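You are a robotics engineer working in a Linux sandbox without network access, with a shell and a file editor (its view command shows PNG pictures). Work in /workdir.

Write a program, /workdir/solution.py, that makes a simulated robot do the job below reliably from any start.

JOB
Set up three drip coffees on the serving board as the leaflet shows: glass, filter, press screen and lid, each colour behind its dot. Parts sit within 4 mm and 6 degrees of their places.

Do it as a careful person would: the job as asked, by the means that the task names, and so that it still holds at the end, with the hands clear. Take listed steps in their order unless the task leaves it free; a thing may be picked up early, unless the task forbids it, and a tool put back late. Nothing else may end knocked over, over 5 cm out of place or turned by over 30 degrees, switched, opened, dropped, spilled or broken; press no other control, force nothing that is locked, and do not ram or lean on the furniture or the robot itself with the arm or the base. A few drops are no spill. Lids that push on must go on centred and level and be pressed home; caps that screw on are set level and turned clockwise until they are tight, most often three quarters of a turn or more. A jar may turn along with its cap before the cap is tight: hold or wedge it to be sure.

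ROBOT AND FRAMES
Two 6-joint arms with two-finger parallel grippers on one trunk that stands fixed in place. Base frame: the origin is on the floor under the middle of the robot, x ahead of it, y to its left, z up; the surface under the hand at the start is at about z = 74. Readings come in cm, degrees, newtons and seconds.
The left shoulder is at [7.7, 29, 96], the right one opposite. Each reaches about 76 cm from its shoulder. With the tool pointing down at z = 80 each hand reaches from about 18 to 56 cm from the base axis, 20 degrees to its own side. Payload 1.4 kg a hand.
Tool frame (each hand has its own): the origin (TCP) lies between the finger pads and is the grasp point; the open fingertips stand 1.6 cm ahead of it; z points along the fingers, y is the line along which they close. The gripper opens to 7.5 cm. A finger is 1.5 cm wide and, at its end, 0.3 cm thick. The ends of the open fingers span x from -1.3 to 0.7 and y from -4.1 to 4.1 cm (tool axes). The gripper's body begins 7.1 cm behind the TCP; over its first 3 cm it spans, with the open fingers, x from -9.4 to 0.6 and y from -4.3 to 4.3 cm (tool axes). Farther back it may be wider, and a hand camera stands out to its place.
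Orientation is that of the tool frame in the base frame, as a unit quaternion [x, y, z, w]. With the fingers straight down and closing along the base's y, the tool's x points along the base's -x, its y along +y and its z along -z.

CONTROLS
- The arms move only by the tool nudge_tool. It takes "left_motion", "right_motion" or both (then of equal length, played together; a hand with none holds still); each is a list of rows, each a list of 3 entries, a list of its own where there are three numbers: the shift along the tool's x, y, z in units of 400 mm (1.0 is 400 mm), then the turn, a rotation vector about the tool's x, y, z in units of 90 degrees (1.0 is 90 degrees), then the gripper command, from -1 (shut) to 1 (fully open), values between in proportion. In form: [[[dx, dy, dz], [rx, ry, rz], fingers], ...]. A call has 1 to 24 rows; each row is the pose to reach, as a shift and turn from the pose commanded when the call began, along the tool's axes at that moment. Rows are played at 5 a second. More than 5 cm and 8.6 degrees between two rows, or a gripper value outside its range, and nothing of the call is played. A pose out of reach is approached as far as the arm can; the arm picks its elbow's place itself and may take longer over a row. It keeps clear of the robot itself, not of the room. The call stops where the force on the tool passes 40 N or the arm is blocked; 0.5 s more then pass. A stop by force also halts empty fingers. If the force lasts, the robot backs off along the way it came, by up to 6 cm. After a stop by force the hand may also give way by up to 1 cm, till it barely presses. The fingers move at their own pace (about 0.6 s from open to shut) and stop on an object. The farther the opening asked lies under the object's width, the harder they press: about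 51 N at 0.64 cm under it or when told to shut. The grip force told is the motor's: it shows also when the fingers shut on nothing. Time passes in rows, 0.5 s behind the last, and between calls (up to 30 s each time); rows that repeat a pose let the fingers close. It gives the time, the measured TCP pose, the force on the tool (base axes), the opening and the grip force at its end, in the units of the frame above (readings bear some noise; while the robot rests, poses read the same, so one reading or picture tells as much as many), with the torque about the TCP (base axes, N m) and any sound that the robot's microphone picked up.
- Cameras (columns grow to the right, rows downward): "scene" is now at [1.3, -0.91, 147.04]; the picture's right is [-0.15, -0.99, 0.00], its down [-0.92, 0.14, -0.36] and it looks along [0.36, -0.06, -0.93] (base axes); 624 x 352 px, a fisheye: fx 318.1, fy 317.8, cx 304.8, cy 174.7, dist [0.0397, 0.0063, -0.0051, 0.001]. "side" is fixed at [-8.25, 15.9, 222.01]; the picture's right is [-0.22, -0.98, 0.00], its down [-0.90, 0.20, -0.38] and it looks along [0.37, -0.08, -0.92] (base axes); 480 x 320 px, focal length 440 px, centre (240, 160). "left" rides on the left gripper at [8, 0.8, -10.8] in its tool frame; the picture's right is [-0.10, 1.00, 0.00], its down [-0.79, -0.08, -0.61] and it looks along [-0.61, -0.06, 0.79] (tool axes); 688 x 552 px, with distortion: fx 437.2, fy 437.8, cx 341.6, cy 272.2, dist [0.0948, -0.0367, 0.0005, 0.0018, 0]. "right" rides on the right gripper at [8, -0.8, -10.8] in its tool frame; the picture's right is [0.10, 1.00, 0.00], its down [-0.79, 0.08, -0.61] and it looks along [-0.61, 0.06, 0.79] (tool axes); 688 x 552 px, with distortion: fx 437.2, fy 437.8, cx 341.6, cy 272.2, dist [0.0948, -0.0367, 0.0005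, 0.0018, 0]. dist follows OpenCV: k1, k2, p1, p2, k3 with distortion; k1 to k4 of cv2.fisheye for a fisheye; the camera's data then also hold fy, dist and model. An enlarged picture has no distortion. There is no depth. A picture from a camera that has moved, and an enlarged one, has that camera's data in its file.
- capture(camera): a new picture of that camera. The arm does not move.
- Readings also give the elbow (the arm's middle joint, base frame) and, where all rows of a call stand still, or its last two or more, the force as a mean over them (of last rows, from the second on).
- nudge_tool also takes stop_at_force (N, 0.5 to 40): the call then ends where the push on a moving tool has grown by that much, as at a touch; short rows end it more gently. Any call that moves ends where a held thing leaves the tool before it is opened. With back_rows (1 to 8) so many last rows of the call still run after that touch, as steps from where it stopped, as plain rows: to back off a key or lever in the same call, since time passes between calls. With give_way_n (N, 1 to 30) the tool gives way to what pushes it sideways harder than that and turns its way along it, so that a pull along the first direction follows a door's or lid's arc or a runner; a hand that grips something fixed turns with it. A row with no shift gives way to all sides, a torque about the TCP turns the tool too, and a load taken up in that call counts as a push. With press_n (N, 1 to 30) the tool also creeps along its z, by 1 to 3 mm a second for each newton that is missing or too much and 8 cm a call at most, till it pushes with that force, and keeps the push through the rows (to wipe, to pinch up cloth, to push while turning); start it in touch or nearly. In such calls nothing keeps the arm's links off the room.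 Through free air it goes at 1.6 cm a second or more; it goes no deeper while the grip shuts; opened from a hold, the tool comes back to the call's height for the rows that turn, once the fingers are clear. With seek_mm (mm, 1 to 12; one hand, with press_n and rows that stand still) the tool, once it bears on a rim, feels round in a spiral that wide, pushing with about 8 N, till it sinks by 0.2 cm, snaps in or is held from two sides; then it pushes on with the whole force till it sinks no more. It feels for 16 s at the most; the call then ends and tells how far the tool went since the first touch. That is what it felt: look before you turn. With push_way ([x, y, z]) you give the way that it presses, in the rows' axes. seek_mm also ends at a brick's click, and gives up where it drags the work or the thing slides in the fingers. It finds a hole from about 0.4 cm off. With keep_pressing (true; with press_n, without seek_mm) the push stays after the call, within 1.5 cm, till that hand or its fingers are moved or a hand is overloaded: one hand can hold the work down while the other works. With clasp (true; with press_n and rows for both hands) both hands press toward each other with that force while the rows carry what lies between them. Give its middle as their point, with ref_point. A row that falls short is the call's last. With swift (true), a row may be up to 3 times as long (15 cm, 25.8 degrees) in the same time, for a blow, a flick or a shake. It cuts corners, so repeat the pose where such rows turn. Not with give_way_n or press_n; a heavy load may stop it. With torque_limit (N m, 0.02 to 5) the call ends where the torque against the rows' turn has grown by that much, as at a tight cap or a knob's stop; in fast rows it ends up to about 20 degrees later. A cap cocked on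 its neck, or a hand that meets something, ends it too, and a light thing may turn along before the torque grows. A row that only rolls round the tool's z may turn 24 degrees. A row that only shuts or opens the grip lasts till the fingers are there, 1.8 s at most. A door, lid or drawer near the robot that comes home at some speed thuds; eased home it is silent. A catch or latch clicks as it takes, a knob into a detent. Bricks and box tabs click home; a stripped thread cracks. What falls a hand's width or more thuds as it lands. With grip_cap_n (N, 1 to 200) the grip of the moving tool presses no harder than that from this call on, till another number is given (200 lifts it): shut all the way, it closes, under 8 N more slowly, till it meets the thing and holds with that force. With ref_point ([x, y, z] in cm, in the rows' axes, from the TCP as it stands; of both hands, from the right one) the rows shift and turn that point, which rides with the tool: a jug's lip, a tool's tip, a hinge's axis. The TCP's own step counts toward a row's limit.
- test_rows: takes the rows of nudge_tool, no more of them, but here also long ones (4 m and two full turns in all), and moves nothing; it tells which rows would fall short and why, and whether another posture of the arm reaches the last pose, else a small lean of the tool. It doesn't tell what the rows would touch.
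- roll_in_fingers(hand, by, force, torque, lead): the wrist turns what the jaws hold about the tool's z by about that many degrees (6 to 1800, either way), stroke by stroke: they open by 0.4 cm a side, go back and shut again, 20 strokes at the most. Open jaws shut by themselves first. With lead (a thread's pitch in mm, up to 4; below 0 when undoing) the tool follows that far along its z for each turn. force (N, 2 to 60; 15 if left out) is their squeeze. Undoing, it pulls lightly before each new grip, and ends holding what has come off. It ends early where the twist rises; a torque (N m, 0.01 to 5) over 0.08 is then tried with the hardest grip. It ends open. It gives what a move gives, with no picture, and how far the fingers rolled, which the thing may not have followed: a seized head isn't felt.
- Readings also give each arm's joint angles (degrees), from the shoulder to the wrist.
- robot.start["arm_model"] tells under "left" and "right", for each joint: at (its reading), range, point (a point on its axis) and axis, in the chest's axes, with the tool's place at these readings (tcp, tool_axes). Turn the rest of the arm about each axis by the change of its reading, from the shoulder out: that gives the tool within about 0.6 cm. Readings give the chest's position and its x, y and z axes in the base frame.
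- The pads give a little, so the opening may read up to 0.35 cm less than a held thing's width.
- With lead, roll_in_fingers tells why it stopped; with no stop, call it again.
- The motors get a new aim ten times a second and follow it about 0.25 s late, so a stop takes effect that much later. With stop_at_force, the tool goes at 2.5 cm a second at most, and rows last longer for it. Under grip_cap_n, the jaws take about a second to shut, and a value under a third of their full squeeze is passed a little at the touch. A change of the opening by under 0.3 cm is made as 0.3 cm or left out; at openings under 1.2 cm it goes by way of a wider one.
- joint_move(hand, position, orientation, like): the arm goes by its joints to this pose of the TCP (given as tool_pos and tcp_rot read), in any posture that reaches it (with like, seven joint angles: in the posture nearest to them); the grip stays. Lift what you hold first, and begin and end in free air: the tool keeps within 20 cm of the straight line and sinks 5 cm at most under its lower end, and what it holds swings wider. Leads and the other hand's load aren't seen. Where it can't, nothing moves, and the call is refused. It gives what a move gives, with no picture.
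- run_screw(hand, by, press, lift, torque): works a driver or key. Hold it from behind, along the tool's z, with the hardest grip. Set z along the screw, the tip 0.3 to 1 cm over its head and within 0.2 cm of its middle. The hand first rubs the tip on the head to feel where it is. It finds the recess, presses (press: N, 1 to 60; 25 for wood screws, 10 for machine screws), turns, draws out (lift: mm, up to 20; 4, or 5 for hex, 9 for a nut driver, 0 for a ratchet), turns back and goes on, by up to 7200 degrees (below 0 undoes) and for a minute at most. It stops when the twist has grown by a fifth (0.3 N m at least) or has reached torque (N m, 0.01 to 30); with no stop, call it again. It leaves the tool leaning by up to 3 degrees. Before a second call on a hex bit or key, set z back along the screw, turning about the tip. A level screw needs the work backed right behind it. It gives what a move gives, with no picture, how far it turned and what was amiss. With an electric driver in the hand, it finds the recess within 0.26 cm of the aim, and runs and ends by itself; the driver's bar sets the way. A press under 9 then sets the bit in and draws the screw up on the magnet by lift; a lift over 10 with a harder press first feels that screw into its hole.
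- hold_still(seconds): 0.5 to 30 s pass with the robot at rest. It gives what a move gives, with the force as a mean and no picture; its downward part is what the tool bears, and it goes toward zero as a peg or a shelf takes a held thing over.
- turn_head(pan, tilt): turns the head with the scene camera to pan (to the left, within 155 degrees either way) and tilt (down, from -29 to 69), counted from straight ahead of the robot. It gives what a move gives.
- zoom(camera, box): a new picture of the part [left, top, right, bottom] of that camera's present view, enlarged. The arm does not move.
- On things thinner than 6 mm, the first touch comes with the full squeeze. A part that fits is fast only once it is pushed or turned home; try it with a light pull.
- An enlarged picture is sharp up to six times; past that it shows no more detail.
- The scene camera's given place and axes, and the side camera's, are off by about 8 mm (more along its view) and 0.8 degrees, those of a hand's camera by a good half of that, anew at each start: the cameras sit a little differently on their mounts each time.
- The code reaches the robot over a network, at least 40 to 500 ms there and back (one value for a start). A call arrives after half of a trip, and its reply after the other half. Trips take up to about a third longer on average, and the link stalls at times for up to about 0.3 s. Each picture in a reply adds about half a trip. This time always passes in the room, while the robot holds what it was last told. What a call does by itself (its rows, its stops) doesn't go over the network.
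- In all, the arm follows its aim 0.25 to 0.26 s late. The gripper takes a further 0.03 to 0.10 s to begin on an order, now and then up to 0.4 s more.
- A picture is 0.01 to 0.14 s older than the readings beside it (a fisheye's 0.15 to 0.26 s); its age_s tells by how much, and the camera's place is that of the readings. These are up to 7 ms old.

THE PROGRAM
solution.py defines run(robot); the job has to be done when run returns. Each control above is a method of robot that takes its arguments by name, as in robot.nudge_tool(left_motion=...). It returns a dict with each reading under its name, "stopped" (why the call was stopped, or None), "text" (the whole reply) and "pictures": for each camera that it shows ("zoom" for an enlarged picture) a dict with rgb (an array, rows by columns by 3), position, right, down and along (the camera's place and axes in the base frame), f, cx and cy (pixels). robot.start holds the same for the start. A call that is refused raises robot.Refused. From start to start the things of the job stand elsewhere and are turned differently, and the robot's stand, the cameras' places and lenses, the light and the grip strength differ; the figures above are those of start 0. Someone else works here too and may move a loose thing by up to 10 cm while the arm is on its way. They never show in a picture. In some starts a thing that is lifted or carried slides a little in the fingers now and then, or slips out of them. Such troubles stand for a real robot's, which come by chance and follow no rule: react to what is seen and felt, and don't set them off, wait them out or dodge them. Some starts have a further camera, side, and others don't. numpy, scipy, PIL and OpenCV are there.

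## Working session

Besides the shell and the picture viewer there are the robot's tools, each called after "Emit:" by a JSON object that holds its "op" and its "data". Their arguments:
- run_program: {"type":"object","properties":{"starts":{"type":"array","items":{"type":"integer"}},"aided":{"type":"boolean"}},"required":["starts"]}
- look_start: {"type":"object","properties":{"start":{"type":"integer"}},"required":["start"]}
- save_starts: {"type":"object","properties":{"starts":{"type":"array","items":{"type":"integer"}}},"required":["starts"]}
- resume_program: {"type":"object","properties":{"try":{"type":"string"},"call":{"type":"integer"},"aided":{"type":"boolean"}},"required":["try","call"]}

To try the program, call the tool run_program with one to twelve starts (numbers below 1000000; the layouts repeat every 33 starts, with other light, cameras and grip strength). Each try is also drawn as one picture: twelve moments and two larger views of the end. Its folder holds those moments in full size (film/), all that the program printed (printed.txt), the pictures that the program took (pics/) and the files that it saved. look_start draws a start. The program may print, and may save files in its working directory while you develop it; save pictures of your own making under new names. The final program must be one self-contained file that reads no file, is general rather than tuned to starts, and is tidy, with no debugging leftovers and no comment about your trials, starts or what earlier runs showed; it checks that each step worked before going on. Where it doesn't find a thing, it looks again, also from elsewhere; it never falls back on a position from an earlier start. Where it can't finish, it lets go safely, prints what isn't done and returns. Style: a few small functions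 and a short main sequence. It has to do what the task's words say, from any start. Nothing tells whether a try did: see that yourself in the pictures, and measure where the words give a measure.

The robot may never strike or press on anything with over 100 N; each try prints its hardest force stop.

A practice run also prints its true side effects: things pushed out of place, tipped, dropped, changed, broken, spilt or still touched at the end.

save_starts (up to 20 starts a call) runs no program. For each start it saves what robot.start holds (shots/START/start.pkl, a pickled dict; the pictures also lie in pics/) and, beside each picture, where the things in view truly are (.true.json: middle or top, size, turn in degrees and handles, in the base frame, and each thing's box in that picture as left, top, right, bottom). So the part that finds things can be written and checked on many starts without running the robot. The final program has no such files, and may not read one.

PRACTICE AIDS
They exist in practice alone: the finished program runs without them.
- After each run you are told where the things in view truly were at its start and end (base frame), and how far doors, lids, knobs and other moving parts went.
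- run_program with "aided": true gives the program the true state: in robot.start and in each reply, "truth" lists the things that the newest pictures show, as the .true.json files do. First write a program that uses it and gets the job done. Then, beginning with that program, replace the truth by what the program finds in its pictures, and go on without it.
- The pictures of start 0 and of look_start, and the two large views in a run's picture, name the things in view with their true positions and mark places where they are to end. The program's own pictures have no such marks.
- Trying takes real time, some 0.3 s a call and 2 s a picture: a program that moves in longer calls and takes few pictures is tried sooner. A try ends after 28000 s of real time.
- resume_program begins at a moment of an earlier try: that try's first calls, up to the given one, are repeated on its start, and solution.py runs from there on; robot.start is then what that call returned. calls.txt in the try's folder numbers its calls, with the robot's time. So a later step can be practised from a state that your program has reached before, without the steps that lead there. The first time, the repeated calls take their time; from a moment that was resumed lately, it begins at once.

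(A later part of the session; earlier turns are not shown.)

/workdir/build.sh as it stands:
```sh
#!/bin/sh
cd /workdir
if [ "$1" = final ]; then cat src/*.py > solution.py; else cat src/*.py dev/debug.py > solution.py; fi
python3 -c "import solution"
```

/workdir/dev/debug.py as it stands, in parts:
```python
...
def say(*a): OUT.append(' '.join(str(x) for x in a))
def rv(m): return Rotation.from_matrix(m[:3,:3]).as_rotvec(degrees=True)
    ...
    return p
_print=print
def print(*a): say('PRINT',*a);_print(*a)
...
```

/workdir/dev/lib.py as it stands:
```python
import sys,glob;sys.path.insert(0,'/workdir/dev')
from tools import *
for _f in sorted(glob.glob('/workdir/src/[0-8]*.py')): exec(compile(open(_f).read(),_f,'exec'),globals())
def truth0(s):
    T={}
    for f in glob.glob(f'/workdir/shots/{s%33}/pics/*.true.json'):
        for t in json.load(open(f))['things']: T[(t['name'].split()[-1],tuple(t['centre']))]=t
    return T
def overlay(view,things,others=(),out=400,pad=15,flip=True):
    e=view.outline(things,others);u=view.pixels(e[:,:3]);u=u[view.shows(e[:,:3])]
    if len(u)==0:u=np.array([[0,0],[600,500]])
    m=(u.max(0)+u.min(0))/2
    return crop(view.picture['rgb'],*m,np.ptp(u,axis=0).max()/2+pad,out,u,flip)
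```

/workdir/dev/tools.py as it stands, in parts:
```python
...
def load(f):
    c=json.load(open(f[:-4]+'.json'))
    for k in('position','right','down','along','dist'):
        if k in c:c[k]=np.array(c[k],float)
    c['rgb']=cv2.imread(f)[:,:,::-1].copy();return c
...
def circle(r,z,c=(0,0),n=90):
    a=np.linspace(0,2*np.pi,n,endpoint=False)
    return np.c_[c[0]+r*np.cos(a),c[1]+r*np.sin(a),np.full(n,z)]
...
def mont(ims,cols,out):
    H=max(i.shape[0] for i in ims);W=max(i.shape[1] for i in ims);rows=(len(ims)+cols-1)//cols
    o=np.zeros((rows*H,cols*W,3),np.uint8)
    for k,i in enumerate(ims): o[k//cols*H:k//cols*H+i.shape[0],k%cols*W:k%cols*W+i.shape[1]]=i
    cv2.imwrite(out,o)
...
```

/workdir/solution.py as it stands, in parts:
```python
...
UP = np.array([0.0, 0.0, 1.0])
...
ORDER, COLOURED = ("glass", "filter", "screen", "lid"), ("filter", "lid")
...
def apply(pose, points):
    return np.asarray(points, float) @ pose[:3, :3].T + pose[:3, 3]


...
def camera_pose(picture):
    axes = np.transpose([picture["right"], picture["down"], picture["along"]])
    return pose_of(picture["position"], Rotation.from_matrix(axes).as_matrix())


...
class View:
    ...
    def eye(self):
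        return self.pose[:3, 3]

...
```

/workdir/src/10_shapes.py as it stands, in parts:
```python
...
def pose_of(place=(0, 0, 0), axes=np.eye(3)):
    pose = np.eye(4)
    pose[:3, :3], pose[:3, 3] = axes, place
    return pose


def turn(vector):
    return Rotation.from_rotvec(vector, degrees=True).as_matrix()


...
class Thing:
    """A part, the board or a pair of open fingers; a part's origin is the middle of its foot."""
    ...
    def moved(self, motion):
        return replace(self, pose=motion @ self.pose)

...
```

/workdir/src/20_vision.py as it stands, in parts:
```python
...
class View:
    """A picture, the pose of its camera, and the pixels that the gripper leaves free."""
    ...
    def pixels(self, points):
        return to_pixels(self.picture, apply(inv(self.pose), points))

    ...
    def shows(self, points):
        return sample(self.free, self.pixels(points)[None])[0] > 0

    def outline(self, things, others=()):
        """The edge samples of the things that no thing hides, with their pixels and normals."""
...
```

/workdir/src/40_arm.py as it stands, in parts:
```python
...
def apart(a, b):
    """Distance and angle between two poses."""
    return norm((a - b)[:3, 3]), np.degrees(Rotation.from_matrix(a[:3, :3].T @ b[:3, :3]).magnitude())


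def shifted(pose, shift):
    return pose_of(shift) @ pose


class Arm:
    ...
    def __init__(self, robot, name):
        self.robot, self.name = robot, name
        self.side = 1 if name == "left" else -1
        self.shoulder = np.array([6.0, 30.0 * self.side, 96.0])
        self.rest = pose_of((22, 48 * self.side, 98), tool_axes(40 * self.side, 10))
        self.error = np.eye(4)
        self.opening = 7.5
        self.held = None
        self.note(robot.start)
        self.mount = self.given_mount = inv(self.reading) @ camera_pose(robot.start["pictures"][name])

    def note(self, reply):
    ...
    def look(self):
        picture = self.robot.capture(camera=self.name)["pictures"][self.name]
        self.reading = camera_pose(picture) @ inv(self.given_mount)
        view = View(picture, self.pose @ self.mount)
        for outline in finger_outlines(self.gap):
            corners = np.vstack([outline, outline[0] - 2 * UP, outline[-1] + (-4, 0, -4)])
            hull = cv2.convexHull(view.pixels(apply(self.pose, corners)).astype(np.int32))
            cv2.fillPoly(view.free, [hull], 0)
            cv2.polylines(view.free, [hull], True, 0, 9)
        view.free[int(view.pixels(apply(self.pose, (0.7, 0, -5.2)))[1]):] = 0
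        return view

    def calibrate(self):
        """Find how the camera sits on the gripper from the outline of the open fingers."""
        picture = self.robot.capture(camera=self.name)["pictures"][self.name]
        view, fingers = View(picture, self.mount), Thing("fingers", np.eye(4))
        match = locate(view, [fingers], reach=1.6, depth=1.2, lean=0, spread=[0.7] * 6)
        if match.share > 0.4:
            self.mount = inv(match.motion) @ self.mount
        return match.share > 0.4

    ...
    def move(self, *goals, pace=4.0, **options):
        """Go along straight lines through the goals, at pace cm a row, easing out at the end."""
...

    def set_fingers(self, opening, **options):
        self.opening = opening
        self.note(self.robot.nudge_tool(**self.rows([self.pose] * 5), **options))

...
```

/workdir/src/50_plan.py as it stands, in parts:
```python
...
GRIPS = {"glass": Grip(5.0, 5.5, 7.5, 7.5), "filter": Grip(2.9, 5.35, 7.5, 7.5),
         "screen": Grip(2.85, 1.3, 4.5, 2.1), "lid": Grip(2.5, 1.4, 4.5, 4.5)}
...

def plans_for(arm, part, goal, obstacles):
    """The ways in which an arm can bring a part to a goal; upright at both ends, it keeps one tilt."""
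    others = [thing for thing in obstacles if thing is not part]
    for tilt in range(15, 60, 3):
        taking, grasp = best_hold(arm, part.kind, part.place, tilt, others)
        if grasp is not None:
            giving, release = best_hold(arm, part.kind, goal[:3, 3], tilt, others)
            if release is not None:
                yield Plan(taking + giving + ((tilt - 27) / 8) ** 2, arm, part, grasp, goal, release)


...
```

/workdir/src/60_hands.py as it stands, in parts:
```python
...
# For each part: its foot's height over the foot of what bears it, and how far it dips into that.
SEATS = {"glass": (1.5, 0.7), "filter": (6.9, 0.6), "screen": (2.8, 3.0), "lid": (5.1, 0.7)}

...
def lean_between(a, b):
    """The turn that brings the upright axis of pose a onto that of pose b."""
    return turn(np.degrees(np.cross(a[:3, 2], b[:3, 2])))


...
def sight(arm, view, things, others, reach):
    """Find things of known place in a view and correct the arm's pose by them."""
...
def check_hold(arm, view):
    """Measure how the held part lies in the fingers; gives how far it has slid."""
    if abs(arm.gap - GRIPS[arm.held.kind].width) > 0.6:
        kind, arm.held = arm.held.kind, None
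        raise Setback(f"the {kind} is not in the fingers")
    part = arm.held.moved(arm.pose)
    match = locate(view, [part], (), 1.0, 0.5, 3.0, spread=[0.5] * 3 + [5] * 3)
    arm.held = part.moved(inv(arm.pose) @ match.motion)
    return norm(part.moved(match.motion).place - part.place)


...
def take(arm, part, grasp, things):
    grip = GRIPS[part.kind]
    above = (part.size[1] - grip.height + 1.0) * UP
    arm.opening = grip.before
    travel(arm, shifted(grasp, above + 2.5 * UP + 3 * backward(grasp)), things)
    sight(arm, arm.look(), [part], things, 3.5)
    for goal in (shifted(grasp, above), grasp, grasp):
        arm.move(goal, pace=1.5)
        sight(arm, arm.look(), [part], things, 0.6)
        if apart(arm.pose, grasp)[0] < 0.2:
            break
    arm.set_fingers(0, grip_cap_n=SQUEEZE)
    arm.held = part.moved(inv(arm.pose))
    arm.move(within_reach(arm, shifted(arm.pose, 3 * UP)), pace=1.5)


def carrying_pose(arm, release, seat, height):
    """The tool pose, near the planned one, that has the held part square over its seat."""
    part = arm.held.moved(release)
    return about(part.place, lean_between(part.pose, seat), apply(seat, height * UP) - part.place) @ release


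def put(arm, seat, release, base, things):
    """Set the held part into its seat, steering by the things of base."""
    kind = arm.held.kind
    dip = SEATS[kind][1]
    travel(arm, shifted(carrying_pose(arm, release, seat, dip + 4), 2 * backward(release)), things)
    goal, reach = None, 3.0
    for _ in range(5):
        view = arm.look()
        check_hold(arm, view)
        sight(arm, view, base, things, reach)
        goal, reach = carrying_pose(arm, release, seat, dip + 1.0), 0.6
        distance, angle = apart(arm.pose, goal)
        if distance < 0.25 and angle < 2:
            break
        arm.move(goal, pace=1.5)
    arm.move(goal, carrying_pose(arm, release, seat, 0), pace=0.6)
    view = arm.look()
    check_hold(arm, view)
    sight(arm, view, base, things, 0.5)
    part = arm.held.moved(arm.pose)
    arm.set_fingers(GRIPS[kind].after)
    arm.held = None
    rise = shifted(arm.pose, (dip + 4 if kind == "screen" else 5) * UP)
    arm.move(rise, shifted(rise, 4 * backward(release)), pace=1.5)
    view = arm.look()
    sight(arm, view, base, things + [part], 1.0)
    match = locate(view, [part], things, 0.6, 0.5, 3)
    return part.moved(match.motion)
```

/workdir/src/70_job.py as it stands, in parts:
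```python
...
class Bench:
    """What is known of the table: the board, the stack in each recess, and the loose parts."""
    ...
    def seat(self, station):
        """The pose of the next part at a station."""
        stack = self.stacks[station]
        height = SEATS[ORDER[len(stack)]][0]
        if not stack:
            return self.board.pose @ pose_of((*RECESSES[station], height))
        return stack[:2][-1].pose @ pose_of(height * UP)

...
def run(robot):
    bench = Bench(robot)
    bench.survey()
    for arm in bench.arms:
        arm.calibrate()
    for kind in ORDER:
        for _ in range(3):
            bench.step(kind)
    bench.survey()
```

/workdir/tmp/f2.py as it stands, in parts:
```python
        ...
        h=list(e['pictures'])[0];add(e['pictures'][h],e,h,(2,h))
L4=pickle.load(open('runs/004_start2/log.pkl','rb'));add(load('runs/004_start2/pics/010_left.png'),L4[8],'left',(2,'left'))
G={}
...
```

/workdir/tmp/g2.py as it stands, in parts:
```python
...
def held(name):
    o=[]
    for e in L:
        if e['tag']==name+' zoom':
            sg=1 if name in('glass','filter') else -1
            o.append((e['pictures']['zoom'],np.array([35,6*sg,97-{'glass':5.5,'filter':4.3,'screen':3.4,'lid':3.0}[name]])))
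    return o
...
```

```bash
cd /workdir; head -150 runs/008_start0/out.txt
```

```text
  1 t4 l rows 15 [21.97 48.09 97.84] F [ 0.   0.5 -0.4] gap 7.49 0.1  
  2 t6 r rows 9 [ 22.04 -48.    98.07] F [ 0.5 -0.6  0.2] gap 7.49 0.0  
      fit0 find_board board share 0.87 n 675 [ 0.6  -0.   -0.93] [-0.5  0.3 -0.3]
      fit1 calibrate fingers share 0.70 n 106 [-0.32 -0.25  1.03] [-0.3 -0.4 -0.2]
      fit2 calibrate fingers share 0.66 n 104 [ 0.42  0.49 -1.18] [ 0.3 -0.1 -0.2]
TAKE left glass  [37.59 23.96 74.  ] tilt 27 head -11
 11 t22 l rows 13 [34.1  24.6  86.07] F [-2.2  0.   0.6] gap 7.49 0.2  
      fit3 sight glass share 0.56 n 253 [-0.9  -0.1   0.18] [-1.9  0.1 -0. ]
        err [ 0.89 -0.29 -0.17] [ 1.9 -0.1  0. ]
 13 t24 l rows 4 [36.09 24.27 83.4 ] F [-2.7 -0.7  1.4] gap 7.49 0.1  
      fit4 sight glass share 0.53 n 253 [-0.    0.08 -0.01] [-0.1 -0.1 -0. ]
        err [ 0.92 -0.39 -0.16] [2.  0.1 0. ]
 15 t26 l rows 4 [36.29 24.36 79.99] F [-0.3 -0.8  2.5] gap 7.49 0.1  
      fit5 sight glass share 0.51 n 253 [-0.08  0.05  0.01] [ 0. -0. -0.]
        err [ 1.   -0.43 -0.17] [2.  0.1 0. ]
 17 t28 l rows 2 [36.06 24.49 79.86] F [ 2.2 -0.2  0.3] gap 7.49 0.0  
      fit6 sight glass share 0.50 n 253 [ 0.03 -0.01  0.01] [ 0. -0. -0.]
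        err [ 0.97 -0.43 -0.18] [2.  0.1 0. ]
 19 t31 l rows 5 [36.06 24.48 79.86] F [-0.7 -0.4  0. ] gap 5.46 20.8  
 20 t33 l rows 4 [35.73 24.51 82.75] F [ 1.   0.3 -5.1] gap 5.46 20.6  
PUT [50.42 11.89 75.5 ] head -22
 21 t35 l rows 9 [47.1  13.43 86.2 ] F [-2.5  0.7 -0.4] gap 5.46 20.4  
      fit7 check_hold glass share 0.60 n 168 [-0.01  0.02  0.08] [-0.  -0.1 -0. ]
      fit8 sight board share 0.79 n 396 [-0.04 -0.23  0.21] [-0.4  0.3 -0.3]
        err [ 0.89 -0.29 -0.31] [ 2.4 -0.1  0.3]
 23 t38 l rows 4 [48.95 12.39 83.18] F [-3.7  2.2 -0.1] gap 5.46 20.1  
      fit9 check_hold glass share 0.63 n 168 [-0.01  0.01  0.01] [-0. -0. -0.]
      fit10 sight board share 0.79 n 345 [ 0.05  0.02 -0.01] [-0.1 -0.1  0.1]
        err [ 0.86 -0.32 -0.28] [ 2.5 -0.1  0.3]
 25 t40 l rows 5 [49.15 12.15 81.41] F [-0.7  0.3  0.7] gap 5.46 20.1  
      fit11 check_hold glass share 0.60 n 168 [ 0.01 -0.01 -0.  ] [-0. -0.  0.]
      fit12 sight board share 0.74 n 336 [-0.08 -0.08 -0.01] [ 0.   0.1 -0.1]
        err [ 0.92 -0.24 -0.28] [ 2.5 -0.1  0.3]
 27 t43 l rows 5 [49.3  12.14 81.51] F [-2.1  1.1  0.7] gap 7.49 0.1  
 28 t45 l rows 8 [45.58 13.55 86.35] F [ 3.4 -1.3  0.5] gap 7.49 0.1  
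      fit13 sight board share 0.74 n 455 [-0.01  0.02  0.06] [0.1 0.  0. ]
        err [ 0.93 -0.24 -0.36] [ 2.4 -0.2  0.3]
      fit14 put glass share 0.67 n 253 [ 0.03 -0.01 -0.32] [-0.2  0.2 -0. ]
  placed [ 0.22 -0.1  -0.35] [ 0. -0. -0.]
TAKE left glass  [38.91 34.8  74.  ] tilt 30 head 8
 31 t50 l rows 11 [34.36 34.54 85.98] F [ 1.3 -0.3  0.3] gap 7.49 0.0  
      fit15 sight glass share 0.61 n 253 [ 0.26  0.61 -0.03] [ 1. -1.  0.]
        err [ 0.87 -0.66 -0.25] [1.4 0.8 0.3]
 33 t52 l rows 4 [37.58 35.36 83.56] F [-2.6 -1.1  0.9] gap 7.49 0.2  
      fit16 sight glass share 0.61 n 248 [-0.01  0.04 -0.05] [ 0.1 -0.1 -0. ]
        err [ 0.88 -0.69 -0.2 ] [1.4 0.9 0.3]
 35 t54 l rows 4 [37.61 35.42 79.9 ] F [-0.1  0.   2.9] gap 7.49 0.1  
      fit17 sight glass share 0.51 n 253 [-0.06 -0.08 -0.01] [0.1 0.1 0. ]
        err [ 0.93 -0.6  -0.19] [1.3 0.8 0.3]
 37 t57 l rows 5 [37.66 35.47 79.9 ] F [1.7 0.6 2.8] gap 5.54 19.9  
 38 t58 l rows 4 [37.36 35.35 82.74] F [-0.1  0.8 -2.9] gap 5.54 19.6  
PUT [50.29 -9.11 75.5 ] head -41
 39 t64 l rows 21 [47.53 -6.68 86.11] F [ 0.2 -0.7  1.6] gap 5.54 19.5  
      fit18 check_hold glass share 0.47 n 170 [0.05 0.09 0.09] [-0.2  0.1 -0.1]
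      fit19 sight board share 0.76 n 154 [-0.41 -0.65  0.23] [-1.1  1.4  0.5]
        err [ 0.99 -0.18 -0.6 ] [ 2.4 -0.6 -0.2]
 41 t66 l rows 4 [49.05 -8.76 83.52] F [-5.8  4.8 -1.5] gap 5.54 19.5  
      fit20 check_hold glass share 0.50 n 171 [ 0.   -0.   -0.01] [ 0.1  0.1 -0.1]
      fit21 sight board share 0.76 n 146 [0.02 0.05 0.05] [-0.   0.1  0.1]
        err [ 0.94 -0.23 -0.65] [ 2.4 -0.7 -0.3]
 43 t68 l rows 5 [49.14 -8.8  81.83] F [-0.7  0.5 -0.3] gap 5.54 19.3  
      fit22 check_hold glass share 0.46 n 168 [ 0.02 -0.01  0.09] [-0.7 -0.7 -0. ]
      fit23 sight board share 0.62 n 158 [ 0.03  0.03 -0.12] [-0.   0.   0.1]
        err [ 0.9  -0.27 -0.53] [ 2.5 -0.7 -0.3]
 45 t71 l rows 5 [49.26 -8.98 81.82] F [-3.   3.1 -0.1] gap 7.49 0.0  
 46 t73 l rows 8 [46.25 -6.28 86.62] F [ 4.3 -3.5 -0.3] gap 7.49 0.0  
      fit24 sight board share 0.66 n 177 [ 0.01 -0.12  0.06] [-0.  -0.1 -0.3]
        err [ 0.94 -0.17 -0.6 ] [ 2.5 -0.6 -0.1]
      fit25 put glass share 0.67 n 253 [-0.02  0.01 -0.33] [ 0.5  0.9 -0. ]
  placed [-0.03 -0.1  -0.28] [-0.1  0.3 -0. ]
TAKE left glass  [52.15 22.64 74.  ] tilt 21 head -9
 49 t78 l rows 13 [47.87 23.29 86.59] F [-0.1  0.   0.9] gap 7.49 0.1  
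      fit26 sight glass share 0.67 n 253 [ 0.29  0.35 -0.4 ] [ 0.4 -0.8 -0. ]
        err [ 0.83 -0.43 -0.14] [ 2.1  0.2 -0. ]
 51 t80 l rows 4 [50.86 22.97 83.38] F [-7.9  2.2  0.2] gap 7.49 0.0  
      fit27 sight glass share 0.64 n 253 [ 0.    0.03 -0.01] [ 0.1 -0.1 -0. ]
        err [ 0.85 -0.45 -0.13] [ 2.   0.3 -0. ]
 53 t82 l rows 4 [50.83 23.05 80.09] F [-4.7  0.2  1.7] gap 7.49 0.0  
      fit28 sight glass share 0.62 n 253 [-0.03  0.05  0.02] [-0. -0. -0.]
        err [ 0.88 -0.5  -0.15] [ 2.   0.3 -0. ]
 55 t84 l rows 2 [50.81 23.29 79.83] F [-0.1 -0.6  0.1] gap 7.49 0.1  
      fit29 sight glass share 0.63 n 253 [ 0.04  0.17 -0.  ] [ 0.  -0.1 -0. ]
        err [ 0.85 -0.66 -0.15] [ 2.   0.4 -0. ]
 57 t87 l rows 5 [50.89 23.28 79.85] F [-0.3  0.3  0.4] gap 5.54 19.9  
 58 t89 l rows 4 [50.67 23.36 82.57] F [ 1.   0.1 -2.8] gap 5.54 19.8  
PUT [50.35  1.39 75.5 ] head -33
 59 t92 l rows 13 [47.48  3.3  86.33] F [-0.8 -0.4 -0.7] gap 5.54 19.5  
      fit30 check_hold glass share 0.67 n 168 [-0.05 -0.05  0.07] [-0. -0. -0.]
      fit31 sight board share 0.64 n 235 [-0.18 -0.4   0.24] [-0.5  1.1  0.2]
        err [ 0.82 -0.37 -0.4 ] [ 2.5 -0.7 -0.3]
 61 t94 l rows 4 [49.33  1.99 83.17] F [-3.4  1.3  0.1] gap 5.54 19.1  
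      fit32 check_hold glass share 0.70 n 168 [-0.  0. -0.] [ 0.  0. -0.]
      fit33 sight board share 0.60 n 224 [-0.04 -0.01 -0.01] [-0.1  0.  -0. ]
        err [ 0.85 -0.37 -0.38] [ 2.6 -0.7 -0.2]
 63 t97 l rows 5 [49.07  1.91 81.51] F [-9.2  4.7 -0.4] gap 5.54 20.0  
      fit34 check_hold glass share 0.57 n 168 [ 0.02 -0.01 -0.02] [0. 0. 0.]
      fit35 sight board share 0.55 n 203 [ 0.01 -0.1  -0.01] [-0.1 -0.  -0.3]
        err [ 0.84 -0.28 -0.37] [ 2.7 -0.7  0. ]
 65 t99 l rows 5 [49.28  1.79 81.64] F [-0.6 -1.   1.2] gap 7.49 0.1  
 66 t102 l rows 8 [45.9   4.02 86.5 ] F [ 8.1 -6.  -1.4] gap 7.49 0.0  
      fit36 sight board share 0.63 n 254 [ 0.01 -0.02  0.01] [ 0.  -0.2  0.1]
        err [ 0.88 -0.25 -0.37] [ 2.7 -0.5 -0.1]
      fit37 put glass share 0.72 n 253 [ 0.05 -0.04 -0.25] [-0.  -0.1 -0. ]
  placed [-0.05  0.04 -0.3 ] [ 0.  0. -0.]
TAKE left filter yellow [49.62 33.85 74.  ] tilt 24 head 5
 69 t106 l rows 14 [45.17 33.79 84.6 ] F [0.4 0.9 1.2] gap 7.49 0.0  
      fit38 sight filter share 0.66 n 228 [ 0.55  0.64 -0.25] [ 1.5 -1.8 -0. ]
        err [ 0.66 -0.62  0.03] [ 1.2  1.3 -0.1]
 71 t109 l rows 5 [48.4  34.37 81.48] F [-3.5 -0.1  0.7] gap 7.49 0.0  
      fit39 sight filter share 0.66 n 226 [-0.28  0.08  0.17] [-0.3  1.  -0. ]
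        err [ 0.82 -0.73 -0.15] [ 1.6  0.4 -0.1]
 73 t111 l rows 4 [48.45 34.56 77.9 ] F [-2.4 -0.6  1.4] gap 7.49 0.1  
      fit40 sight filter share 0.62 n 228 [ 0.14  0.1  -0.07] [ 0.3 -1.  -0. ]
        err [ 0.74 -0.81 -0.07] [ 1.3  1.4 -0.1]
 75 t114 l rows 5 [48.47 34.56 77.83] F [0.6 0.  0.3] gap 5.38 19.6  
 76 t116 l rows 4 [48.31 34.51 80.56] F [ 0.1 -0.2 -3.5] gap 5.38 19.0  
PUT [50.35  1.39 82.4 ] head -33
 77 t120 l rows 16 [47.57  3.55 91.35] F [ 0.2 -0.2  0.7] gap 5.38 19.6  
      fit41 check_hold filter share 0.66 n 156 [ 0.   -0.11  0.05] [-0.3  0.3 -0.1]
      fit42 sight glass share 0.55 n 302 [-0.57 -0.77  0.23] [-1.9  0.7  0.2]
        err [ 1.14 -0.56 -0.25] [ 3.2  0.7 -0.3]
 79 t122 l rows 4 [48.75  2.18 87.73] F [ 8.3 -4.8  0.2] gap 5.38 19.9  
      fit43 check_hold filter share 0.67 n 156 [-0.01 -0.01  0.01] [-0.1  0.  -0.1]
      fit44 sight glass share 0.55 n 233 [-0.17 -0.15  0.34] [0.9 1.1 0. ]
        err [ 1.09 -0.23 -0.61] [ 2.3 -0.4 -0.3]
 81 t124 l rows 2 [48.97  1.81 88.48] F [ 5.8 -3.5  0. ] gap 5.38 20.0  
      fit45 check_hold filter share 0.68 n 156 [ 0.01  0.01 -0.  ] [ 0.1 -0.1 -0.1]
      fit46 sight glass share 0.54 n 280 [ 0.03 -0.09 -0.26] [-1.1 -0.7 -1.6]
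        err [ 1.21 -0.37 -0.34] [3.4 0.3 1.3]
 83 t126 l rows 2 [48.6   1.98 87.99] F [ 6.5 -4.6 -0.2] gap 5.38 20.0  
      fit47 check_hold filter share 0.66 n 156 [0.01 0.01 0.  ] [ 0.1 -0.1 -0.1]
      fit48 sight glass share 0.55 n 222 [0.07 0.15 0.17] [0.5 0.5 0.7]
        err [ 1.03 -0.4  -0.52] [ 2.8 -0.2  0.6]
 85 t128 l rows 2 [48.89  1.9  88.35] F [-4.8  3.4 -0.7] gap 5.38 20.1  
      fit49 check_hold filter share 0.68 n 156 [-0. -0. -0.] [-0.   0.  -0.1]
      fit50 sight glass share 0.55 n 278 [ 0.07  0.05 -0.16] [-0.5 -0.7 -0. ]
        err [ 1.11 -0.56 -0.36] [3.3 0.5 0.7]
 87 t130 l rows 2 [48.75  2.2  88.05] F [ 7.8 -5.5 -0.1] gap 5.38 19.9  
 88 t132 l rows 5 [49.03  2.12 86.59] F [-2.7  0.4  1.8] gap 5.38 20.0  
      fit51 check_hold filter share 0.65 n 156 [-0.01 -0.    0.01] [-0.1  0.  -0.1]
      fit52 sight glass share 0.54 n 230 [-0.05  0.03  0.17] [1.1 1.  1.1]
        err [ 0.99 -0.39 -0.54] [ 2.2 -0.5 -0.5]
 90 t135 l rows 5 [49.02  2.15 86.55] F [ 1.5 -1.4  1. ] gap 7.49 0.0  
 91 t137 l rows 8 [45.6   4.28 91.47] F [ 3.6 -1.8  0.1] gap 7.49 0.0  
      fit53 sight glass share 0.53 n 276 [ 0.03 -0.2  -0.03] [-0.2  0.3 -0.4]
        err [ 0.87 -0.26 -0.51] [ 2.4 -0.8 -0. ]
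      fit54 put filter share 0.64 n 228 [-0.   -0.29 -0.47] [ 0.9  1.2 -0. ]
  placed [ 0.18 -0.25 -0.52] [-0.5 -0.2  0. ]
TAKE left filter red [36.34 45.41 74.  ] tilt 24 head 27
 94 t143 l rows 18 [32.49 44.15 84.65] F [-0.1 -0.4  1. ] gap 7.49 0.2  
```

View /workdir/runs/008_start0/film.png

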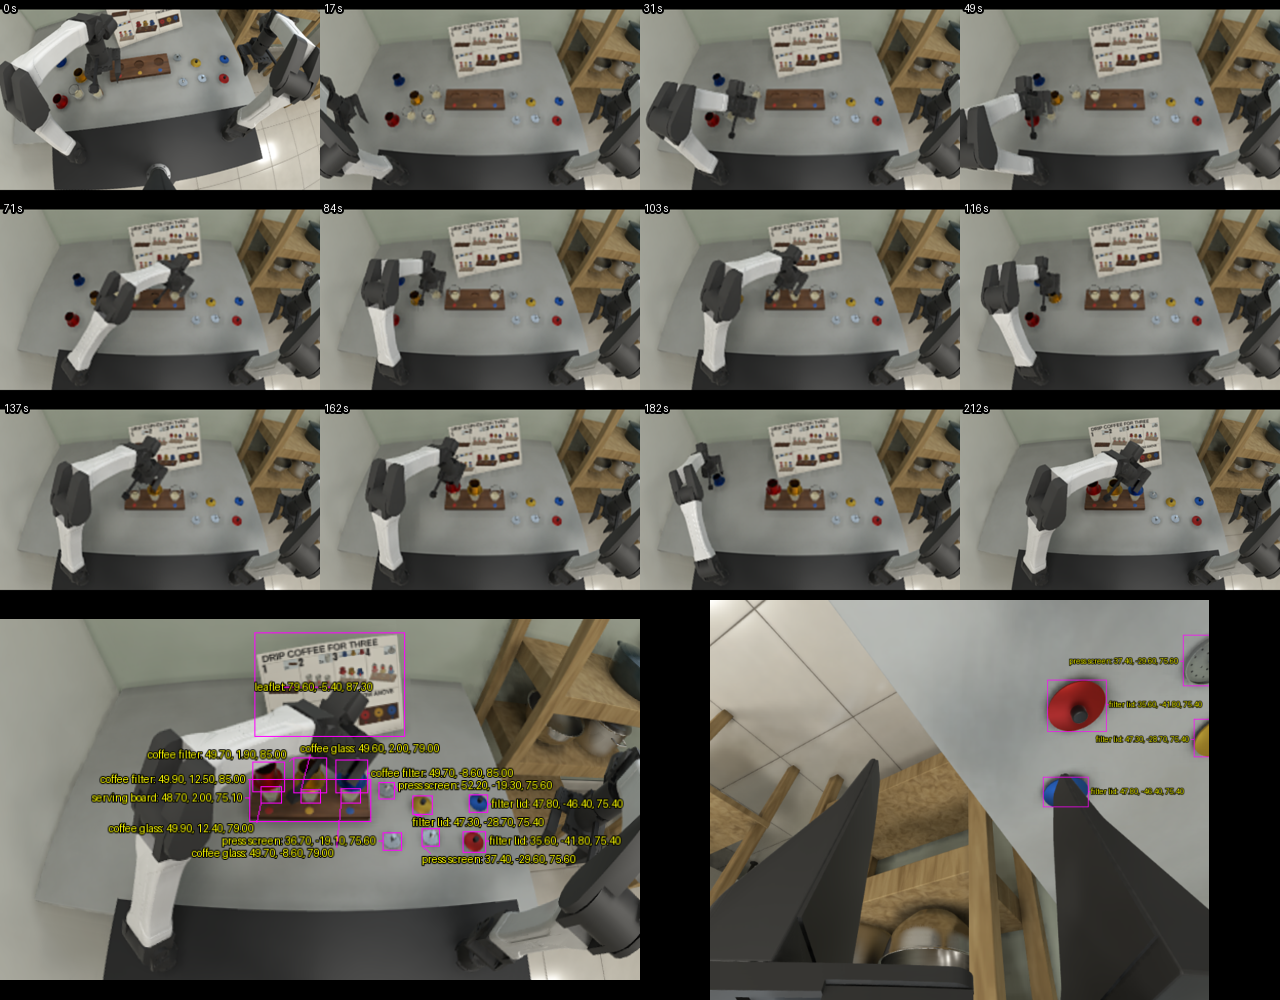

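```bash
cd /workdir && cat >> dev/lib.py <<'E'
def loadrun(d):
    if not os.path.exists(d): d=sorted(glob.glob(f'/workdir/runs/{int(d):03d}_*'))[0]
    D=pickle.load(open(d+'/log.pkl','rb'));D['dir']=d;return D
def getpic(D,i):
    p=D['pics'][i];return dict(p,rgb=cv2.imdecode(p['rgb'],1))
def getfit(D,i):
    f=D['fits'][i];v=View(getpic(D,f['pic']),f['pose'].copy());v.free=np.unpackbits(f['free'])[:v.free.size].reshape(v.free.shape)
    return v,[Thing(*t) for t in f['things']],[Thing(*t) for t in f['others']],f
def showfit(D,i,m=None,scale=0.75,full=True):
    v,T,O,f=getfit(D,i);m=f['match'][0] if m is None else m
    T=[t.moved(m) for t in T];flip='dist' in v.picture
    if not full: im=overlay(v,T,O,flip=flip)
    else:
        e=v.outline(T,O);u=v.pixels(e[:,:3])[v.shows(e[:,:3])];im=v.picture['rgb'][:,:,::-1].copy()
        im[v.free==0]=im[v.free==0]*0.6+[50,0,50]
        for p in u: cv2.circle(im,(int(p[0]*16),int(p[1]*16)),18,(0,255,0),-1,cv2.LINE_AA,4)
        im=cv2.resize(im[::-1,::-1] if flip else im,None,fx=scale,fy=scale,interpolation=cv2.INTER_AREA)
    cv2.putText(im,f"{i} {f['who']} {f['match'][1]:.2f}",(3,14),0,0.5,(0,0,255),1);return im
E
cat > dev/show.py <<'E'
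exec(open('/workdir/dev/lib.py').read())
D=loadrun(sys.argv[1]);cols=int(sys.argv[2]);full=sys.argv[3]!='c'
mont([showfit(D,int(i),scale=float(sys.argv[3]) if full else 1,full=full) for i in sys.argv[4:]],cols,'/workdir/tmp/m.png')
E
python3 dev/show.py 8 3 0.8 10 21 42 44 52 54
cat > tmp/t1.py <<'E'
exec(open('/workdir/dev/lib.py').read())
D=loadrun(sys.argv[1]);st=pickle.load(open('shots/0/start.pkl','rb'))
P=lambda e,h:pose_of(e[h+'_tool_pos'],Rotation.from_quat(e[h+'_tcp_rot']).as_matrix())
rd={h:P(st,h) for h in('left','right')};cmd=dict(rd)
for e in D['log']:
    if e['name']=='nudge_tool':
        h='left' if 'left_motion' in e['args'] else 'right';r=e['args'][h+'_motion'][-1]
        s=pose_of(np.array(r[0])*40,turn(np.array(r[1])*90));want=rd[h]@s;cmd[h]=cmd[h]@s;rd[h]=P(e,h)
        if e['n']<92 and h=='left':print(e['n'],'%.1f'%norm(s[:3,3]),'rel',(rd[h]-want)[:3,3],'%.1f'%apart(rd[h],want)[1],'abs',(rd[h]-cmd[h])[:3,3],'%.1f'%apart(rd[h],cmd[h])[1],e[h+'_ft_force'])
print([e for e in D['log'] if e['name']=='nudge_tool'][10]['text'])
E
python3 tmp/t1.py 8
```

```text
1 35.5 rel [-0.03  0.09 -0.16] 0.4 abs [-0.03  0.09 -0.16] 0.4 [0.0, 0.5, -0.4]
11 29.1 rel [-0.01 -0.03  0.34] 0.6 abs [-0.05  0.12  0.05] 0.5 [-2.2, 0.0, 0.6]
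13 3.4 rel [-0.08 -0.08 -0.03] 0.7 abs [-0.14  0.02  0.01] 0.3 [-2.7, -0.7, 1.4]
15 3.5 rel [ 0.16 -0.07  0.06] 0.5 abs [ 0.   -0.04  0.08] 0.5 [-0.3, -0.8, 2.5]
17 0.2 rel [-0.02  0.03 -0.06] 0.2 abs [-0.02 -0.01  0.02] 0.4 [2.2, -0.2, 0.3]
19 0.0 rel [ 0.   -0.01  0.  ] 0.2 abs [-0.02 -0.02  0.02] 0.3 [-0.7, -0.4, 0.0]
20 3.0 rel [-0.33  0.03 -0.11] 0.6 abs [-0.34  0.   -0.09] 0.7 [1.0, 0.3, -5.1]
21 16.3 rel [0.04 0.17 0.14] 0.3 abs [-0.24  0.19 -0.12] 0.5 [-2.5, 0.7, -0.4]
23 3.8 rel [-0.06  0.08  0.04] 0.4 abs [-0.32  0.28 -0.1 ] 0.4 [-3.7, 2.2, -0.1]
25 1.8 rel [ 0.1  -0.19  0.01] 0.3 abs [-0.23  0.09 -0.09] 0.5 [-0.7, 0.3, 0.7]
27 0.0 rel [ 0.15 -0.01  0.1 ] 0.5 abs [-0.08  0.08  0.01] 0.4 [-2.1, 1.1, 0.7]
28 6.4 rel [-0.02 -0.1  -0.16] 0.2 abs [-0.07 -0.04 -0.13] 0.5 [3.4, -1.3, 0.5]
31 23.7 rel [-0.05  0.06 -0.15] 0.2 abs [-0.15 -0.   -0.1 ] 0.3 [1.3, -0.3, 0.3]
33 4.1 rel [ 0.08 -0.01  0.1 ] 0.5 abs [-0.08 -0.   -0.01] 0.3 [-2.6, -1.1, 0.9]
35 3.6 rel [ 0.1  -0.01 -0.06] 0.4 abs [ 0.01 -0.02 -0.06] 0.3 [-0.1, 0.0, 2.9]
37 0.0 rel [ 0.05  0.05 -0.  ] 0.1 abs [ 0.06  0.03 -0.06] 0.3 [1.7, 0.6, 2.8]
38 3.0 rel [-0.3  -0.12 -0.16] 0.7 abs [-0.25 -0.09 -0.22] 0.6 [-0.1, 0.8, -2.9]
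39 43.6 rel [-0.17  0.21  0.01] 0.8 abs [-0.19  0.19 -0.15] 0.7 [0.2, -0.7, 1.6]
41 3.7 rel [-0.03  0.03  0.09] 0.4 abs [-0.23  0.25 -0.1 ] 0.5 [-5.8, 4.8, -1.5]
43 1.7 rel [ 0.04 -0.05  0.04] 0.1 abs [-0.19  0.2  -0.06] 0.5 [-0.7, 0.5, -0.3]
45 0.0 rel [ 0.12 -0.18 -0.01] 0.4 abs [-0.07  0.02 -0.07] 0.3 [-3.0, 3.1, -0.1]
46 6.4 rel [-0.01  0.05 -0.2 ] 0.2 abs [-0.07  0.06 -0.25] 0.5 [4.3, -3.5, -0.3]
49 29.6 rel [ 0.11 -0.    0.14] 0.6 abs [-0.03  0.06  0.06] 0.3 [-0.1, 0.0, 0.9]
51 4.4 rel [-0.02 -0.17 -0.06] 0.2 abs [-0.05 -0.1  -0.  ] 0.2 [-7.9, 2.2, 0.2]
53 3.5 rel [-0.01 -0.06  0.18] 0.3 abs [-0.07 -0.16  0.17] 0.3 [-4.7, 0.2, 1.7]
55 0.2 rel [-0.02  0.1  -0.11] 0.1 abs [-0.09 -0.07  0.07] 0.3 [-0.1, -0.6, 0.1]
57 0.0 rel [ 0.08 -0.01  0.02] 0.2 abs [-0.01 -0.08  0.09] 0.1 [-0.3, 0.3, 0.4]
58 3.0 rel [-0.22  0.08 -0.28] 0.5 abs [-0.23  0.   -0.19] 0.6 [1.0, 0.1, -2.8]
59 20.6 rel [0.04 0.02 0.28] 0.3 abs [-0.14  0.02  0.11] 0.7 [-0.8, -0.4, -0.7]
61 3.8 rel [ 0.15  0.07 -0.09] 0.6 abs [-0.02  0.1  -0.01] 0.7 [-3.4, 1.3, 0.1]
63 1.6 rel [-0.12 -0.04 -0.04] 0.4 abs [-0.15  0.08 -0.04] 0.5 [-9.2, 4.7, -0.4]
65 0.0 rel [ 0.21 -0.12  0.13] 0.5 abs [ 0.06 -0.04  0.09] 0.2 [-0.6, -1.0, 1.2]
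66 6.4 rel [-0.02  0.06 -0.14] 0.4 abs [ 0.06  0.04 -0.05] 0.5 [8.1, -6.0, -1.4]
69 29.8 rel [-0.04  0.01  0.06] 0.5 abs [0.01 0.05 0.08] 0.1 [0.4, 0.9, 1.2]
71 4.5 rel [-0.08 -0.04 -0.08] 0.6 abs [-0.07  0.01  0.01] 0.5 [-3.5, -0.1, 0.7]
73 3.6 rel [0.14 0.03 0.06] 0.3 abs [0.05 0.02 0.06] 0.3 [-2.4, -0.6, 1.4]
75 0.0 rel [ 0.02  0.   -0.07] 0.4 abs [ 0.07  0.02 -0.01] 0.1 [0.6, 0.0, 0.3]
76 3.0 rel [-0.16 -0.05 -0.27] 0.2 abs [-0.09 -0.04 -0.28] 0.2 [0.1, -0.2, -3.5]
77 32.7 rel [0.03 0.1  0.52] 0.0 abs [-0.    0.05  0.21] 0.2 [0.2, -0.2, 0.7]
79 3.8 rel [-0.03  0.01 -0.26] 0.3 abs [-0.04  0.06 -0.06] 0.4 [8.3, -4.8, 0.2]
81 0.8 rel [ 0.08 -0.02  0.1 ] 0.6 abs [0.04 0.04 0.04] 0.2 [5.8, -3.5, 0.0]
83 0.4 rel [-0.14  0.02 -0.15] 0.8 abs [-0.1   0.07 -0.11] 0.6 [6.5, -4.6, -0.2]
85 0.4 rel [-0.01 -0.09  0.07] 0.5 abs [-0.11 -0.02 -0.05] 0.2 [-4.8, 3.4, -0.7]
87 0.4 rel [-0.05  0.05 -0.03] 0.3 abs [-0.16  0.03 -0.08] 0.4 [7.8, -5.5, -0.1]
88 1.6 rel [ 0.2  -0.08  0.13] 0.5 abs [ 0.02 -0.04  0.05] 0.3 [-2.7, 0.4, 1.8]
90 0.0 rel [-0.01  0.03 -0.04] 0.0 abs [ 0.01 -0.01  0.01] 0.3 [1.5, -1.4, 1.0]
91 6.4 rel [-0.06 -0.04 -0.08] 0.2 abs [-0.07 -0.07 -0.08] 0.4 [3.6, -1.8, 0.1]
t: 40.1
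left_tool_pos: [49.15, 12.15, 81.41]
left_tcp_rot: [0.187, 0.953, -0.064, 0.23]
left_ft_force: [-0.7, 0.3, 0.7]
left_wrist_torque: [0.03, 0.02, -0.04]
left_finger_gap: 5.46
left_finger_force: 20.1
left_joint angles: [21.6, 36.3, 0.0, 97.3, 18.9, 87.7, 0.0]
left_elbow: [22.39, 23.49, 117.29]
right_tool_pos: [22.05, -48.0, 98.09]
right_tcp_rot: [0.34, 0.936, -0.031, 0.083]
right_ft_force: [-0.7, -1.0, -0.5]
right_wrist_torque: [-0.02, 0.01, -0.01]
right_finger_gap: 7.49
right_finger_force: 0.0
right_joint angles: [-47.8, -6.5, 0.0, 109.7, 66.9, 88.7, -7.7]
right_elbow: [5.3, -29.27, 122.2]
left joints allow a turn about the tool's z of: [120.0, -120.0]
chest position: [-0.01, 0.02, 96.0]
chest axes: [[1.0, 0.0, 0.0], [0.0, 1.0, 0.0], [0.0, 0.0, 1.0]]
head pan, tilt: [0.0, 57.9]
```

View /workdir/tmp/m.png

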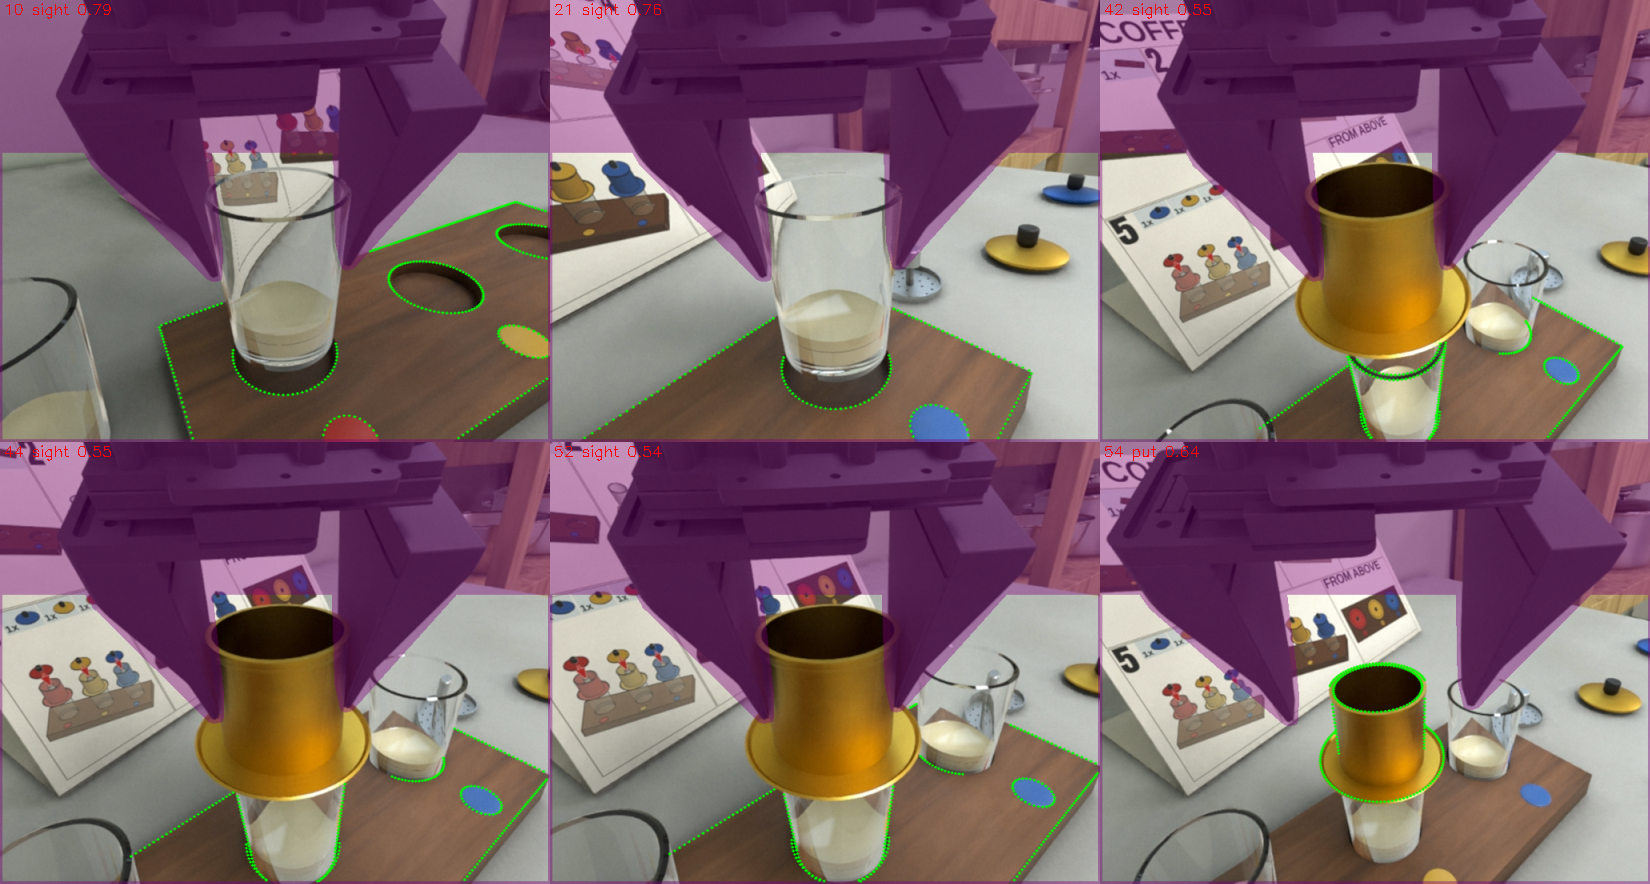

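```bash
cd /workdir && python3 - <<'E'
s=open('src/40_arm.py').read()
s=s.replace('''        self.mount = self.given_mount = inv(self.reading) @ camera_pose(robot.start["pictures"][name])
''','''        self.mount = self.given_mount = None
''').replace('''        view, fingers = View(picture, self.mount), Thing("fingers", np.eye(4))
''','''        self.mount = self.given_mount = inv(self.reading) @ camera_pose(picture)
        view, fingers = View(picture, self.mount), Thing("fingers", np.eye(4))
''').replace("(0.7, 0, -5.2)","(0.7, 0, -6.0)").replace('''    def set_fingers(''','''    def settle(self, *goals, pace=1.5):
        """Move, and make up for what the joints' friction left undone."""
        self.move(*goals, pace=pace)
        for _ in range(2):
            if apart(self.pose, goals[-1])[0] > 0.1:
                self.move(goals[-1])

    def set_fingers(''')
open('src/40_arm.py','w').write(s)
s=open('src/50_plan.py').read()
s=s.replace('''def plans_for(arm, part, goal, obstacles):
    """The ways in which an arm can bring a part to a goal; upright at both ends, it keeps one tilt."""
    others = [thing for thing in obstacles if thing is not part]
''','''def plans_for(arm, part, goal, things):
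    """The ways in which an arm can bring a part to a goal; upright at both ends, it keeps one tilt."""
    others = [thing for thing in things if thing.kind == "board"
              or min(norm((thing.place - place)[:2]) for place in (part.place, goal[:3, 3])) > 2]
''')
open('src/50_plan.py','w').write(s)
s=open('src/60_hands.py').read()
s=s.replace('"glass": (1.5, 0.7)','"glass": (1.2, 1.0)')
s=s.replace('''    for goal in (shifted(grasp, above), grasp, grasp):
        arm.move(goal, pace=1.5)
        sight(arm, arm.look(), [part], things, 0.6)
        if apart(arm.pose, grasp)[0] < 0.2:
            break
''','''    arm.move(shifted(grasp, above), shifted(grasp, 0.6 * UP), pace=1.5)
    sight(arm, arm.look(), [part], things, 0.6)
    arm.settle(grasp)
''').replace('''        if distance < 0.25 and angle < 2:
            break
        arm.move(goal, pace=1.5)
    arm.move(goal, carrying_pose(arm, release, seat, 0), pace=0.6)
''','''        if distance < 0.4 and angle < 2:
            break
        arm.move(goal, pace=1.5)
    arm.settle(carrying_pose(arm, release, seat, dip + 0.3))
    arm.move(carrying_pose(arm, release, seat, 0), pace=0.6)
''').replace('''    part = arm.held.moved(arm.pose)
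    arm.set_fingers(GRIPS''','''    part = arm.held.moved(arm.pose)
    report(part, seat)
    arm.set_fingers(GRIPS''')
open('src/60_hands.py','w').write(s)
s=open('src/70_job.py').read()
s=s.replace('''    for kind in ORDER:
        for _ in range(3):
''','''    for kind in ORDER[len(bench.stacks[0]):]:
        for _ in range(3):
''')
open('src/70_job.py','w').write(s)
s=open('dev/debug.py').read()
s=s.replace('_print=print','''def report(p,seat): say('  at release',apply(inv(seat),p.place),rv(lean_between(seat,p.pose)).round(1))
PRESET=0
_wanted=Bench.wanted
def wanted(self):
    if PRESET and not self.placed:
        for k in ORDER[:PRESET]:
            for i in range(3): self.stacks[i].append(Thing(k,self.seat(i),self.colours[i]*(k in COLOURED)))
    return _wanted(self)
Bench.wanted=wanted
_print=print''')
open('dev/debug.py','w').write(s)
E
./build.sh; sed -i 's/^PRESET=0/PRESET=2/' solution.py; tail -8 runs/008_start0/calls.txt | cut -c1-150
```

```text
137 202.2 s capture
138 203.9 s nudge_tool
139 204.1 s capture
140 206.5 s nudge_tool
141 206.7 s capture
142 209.3 s nudge_tool
143 211.6 s nudge_tool
144 211.8 s capture
```

Emit:
{"op": "resume_program", "data": {"try": "008_start0", "call": 143}}

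```text
start 0: the program ran to its end; ended at 430 s after 138 calls; force stops 0; side effects: phin lid0 is still touched; picture: runs/009_start0/film.png
truly, at the start (base frame, cm): coffee glass middle [36.7, 24.5, 77.8], turned -119.0 degrees; coffee filter middle [35.4, 45.9, 76.9], turned -73.0 degrees; press screen middle [36.7, -19.1, 75.6], turned -100.0 degrees; filter lid middle [35.6, -41.8, 75.4], turned -109.0 degrees; coffee glass middle [51.3, 23.3, 77.8], turned -103.0 degrees; coffee filter middle [48.8, 34.5, 76.9], turned 29.0 degrees; press screen middle [52.2, -19.3, 75.6], turned -115.0 degrees; filter lid middle [47.3, -28.7, 75.4], turned -28.0 degrees; coffee glass middle [38.0, 35.3, 77.8], turned -88.0 degrees; coffee filter middle [62.2, 49.6, 76.9], turned -113.0 degrees; press screen middle [37.4, -29.6, 75.6], turned -26.0 degrees; filter lid middle [47.8, -46.4, 75.4], turned -99.0 degrees; serving board middle [48.7, 2.0, 75.1], turned -90.0 degrees
truly, at the end (base frame, cm): coffee glass middle [49.9, 12.4, 79.0], turned -130.0 degrees; coffee filter middle [50.0, 12.5, 85.0], turned -122.0 degrees; press screen middle [50.1, 12.5, 86.1], turned -75.0 degrees; filter lid middle [49.2, 10.0, 93.1], turned -44.0 degrees; coffee glass middle [49.6, 2.0, 79.0], turned -126.0 degrees; coffee filter middle [49.7, 2.0, 85.0], turned -10.0 degrees; press screen middle [49.8, -8.6, 86.1], turned -103.0 degrees; filter lid middle [49.8, 2.1, 88.7], turned 6.0 degrees; coffee glass middle [49.7, -8.6, 79.0], turned -138.0 degrees; coffee filter middle [49.7, -8.6, 85.0], turned -173.0 degrees; press screen middle [49.8, 2.1, 86.1], turned 5.0 degrees; filter lid middle [49.8, -8.5, 88.7], turned -51.0 degrees; serving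 board middle [48.7, 2.0, 75.1], turned -90.0 degrees; leaflet middle [79.6, -5.4, 87.3], turned -73.0 degrees
2]));p=_put(arm,seat,release,*a)
                                                               ~~~~^^^^^^^^^^^^^^^^^^^^^
  File "solution.py", line 749, in put
    sight(arm, view, base, things, reach)
    ~~~~~^^^^^^^^^^^^^^^^^^^^^^^^^^^^^^^^
  File "solution.py", line 699, in sight
    raise Setback(f"the {things[0].kind} is not where it was")
<run_path>.Setback: the filter is not where it was

calls 138 pics 44 cpu 37
```

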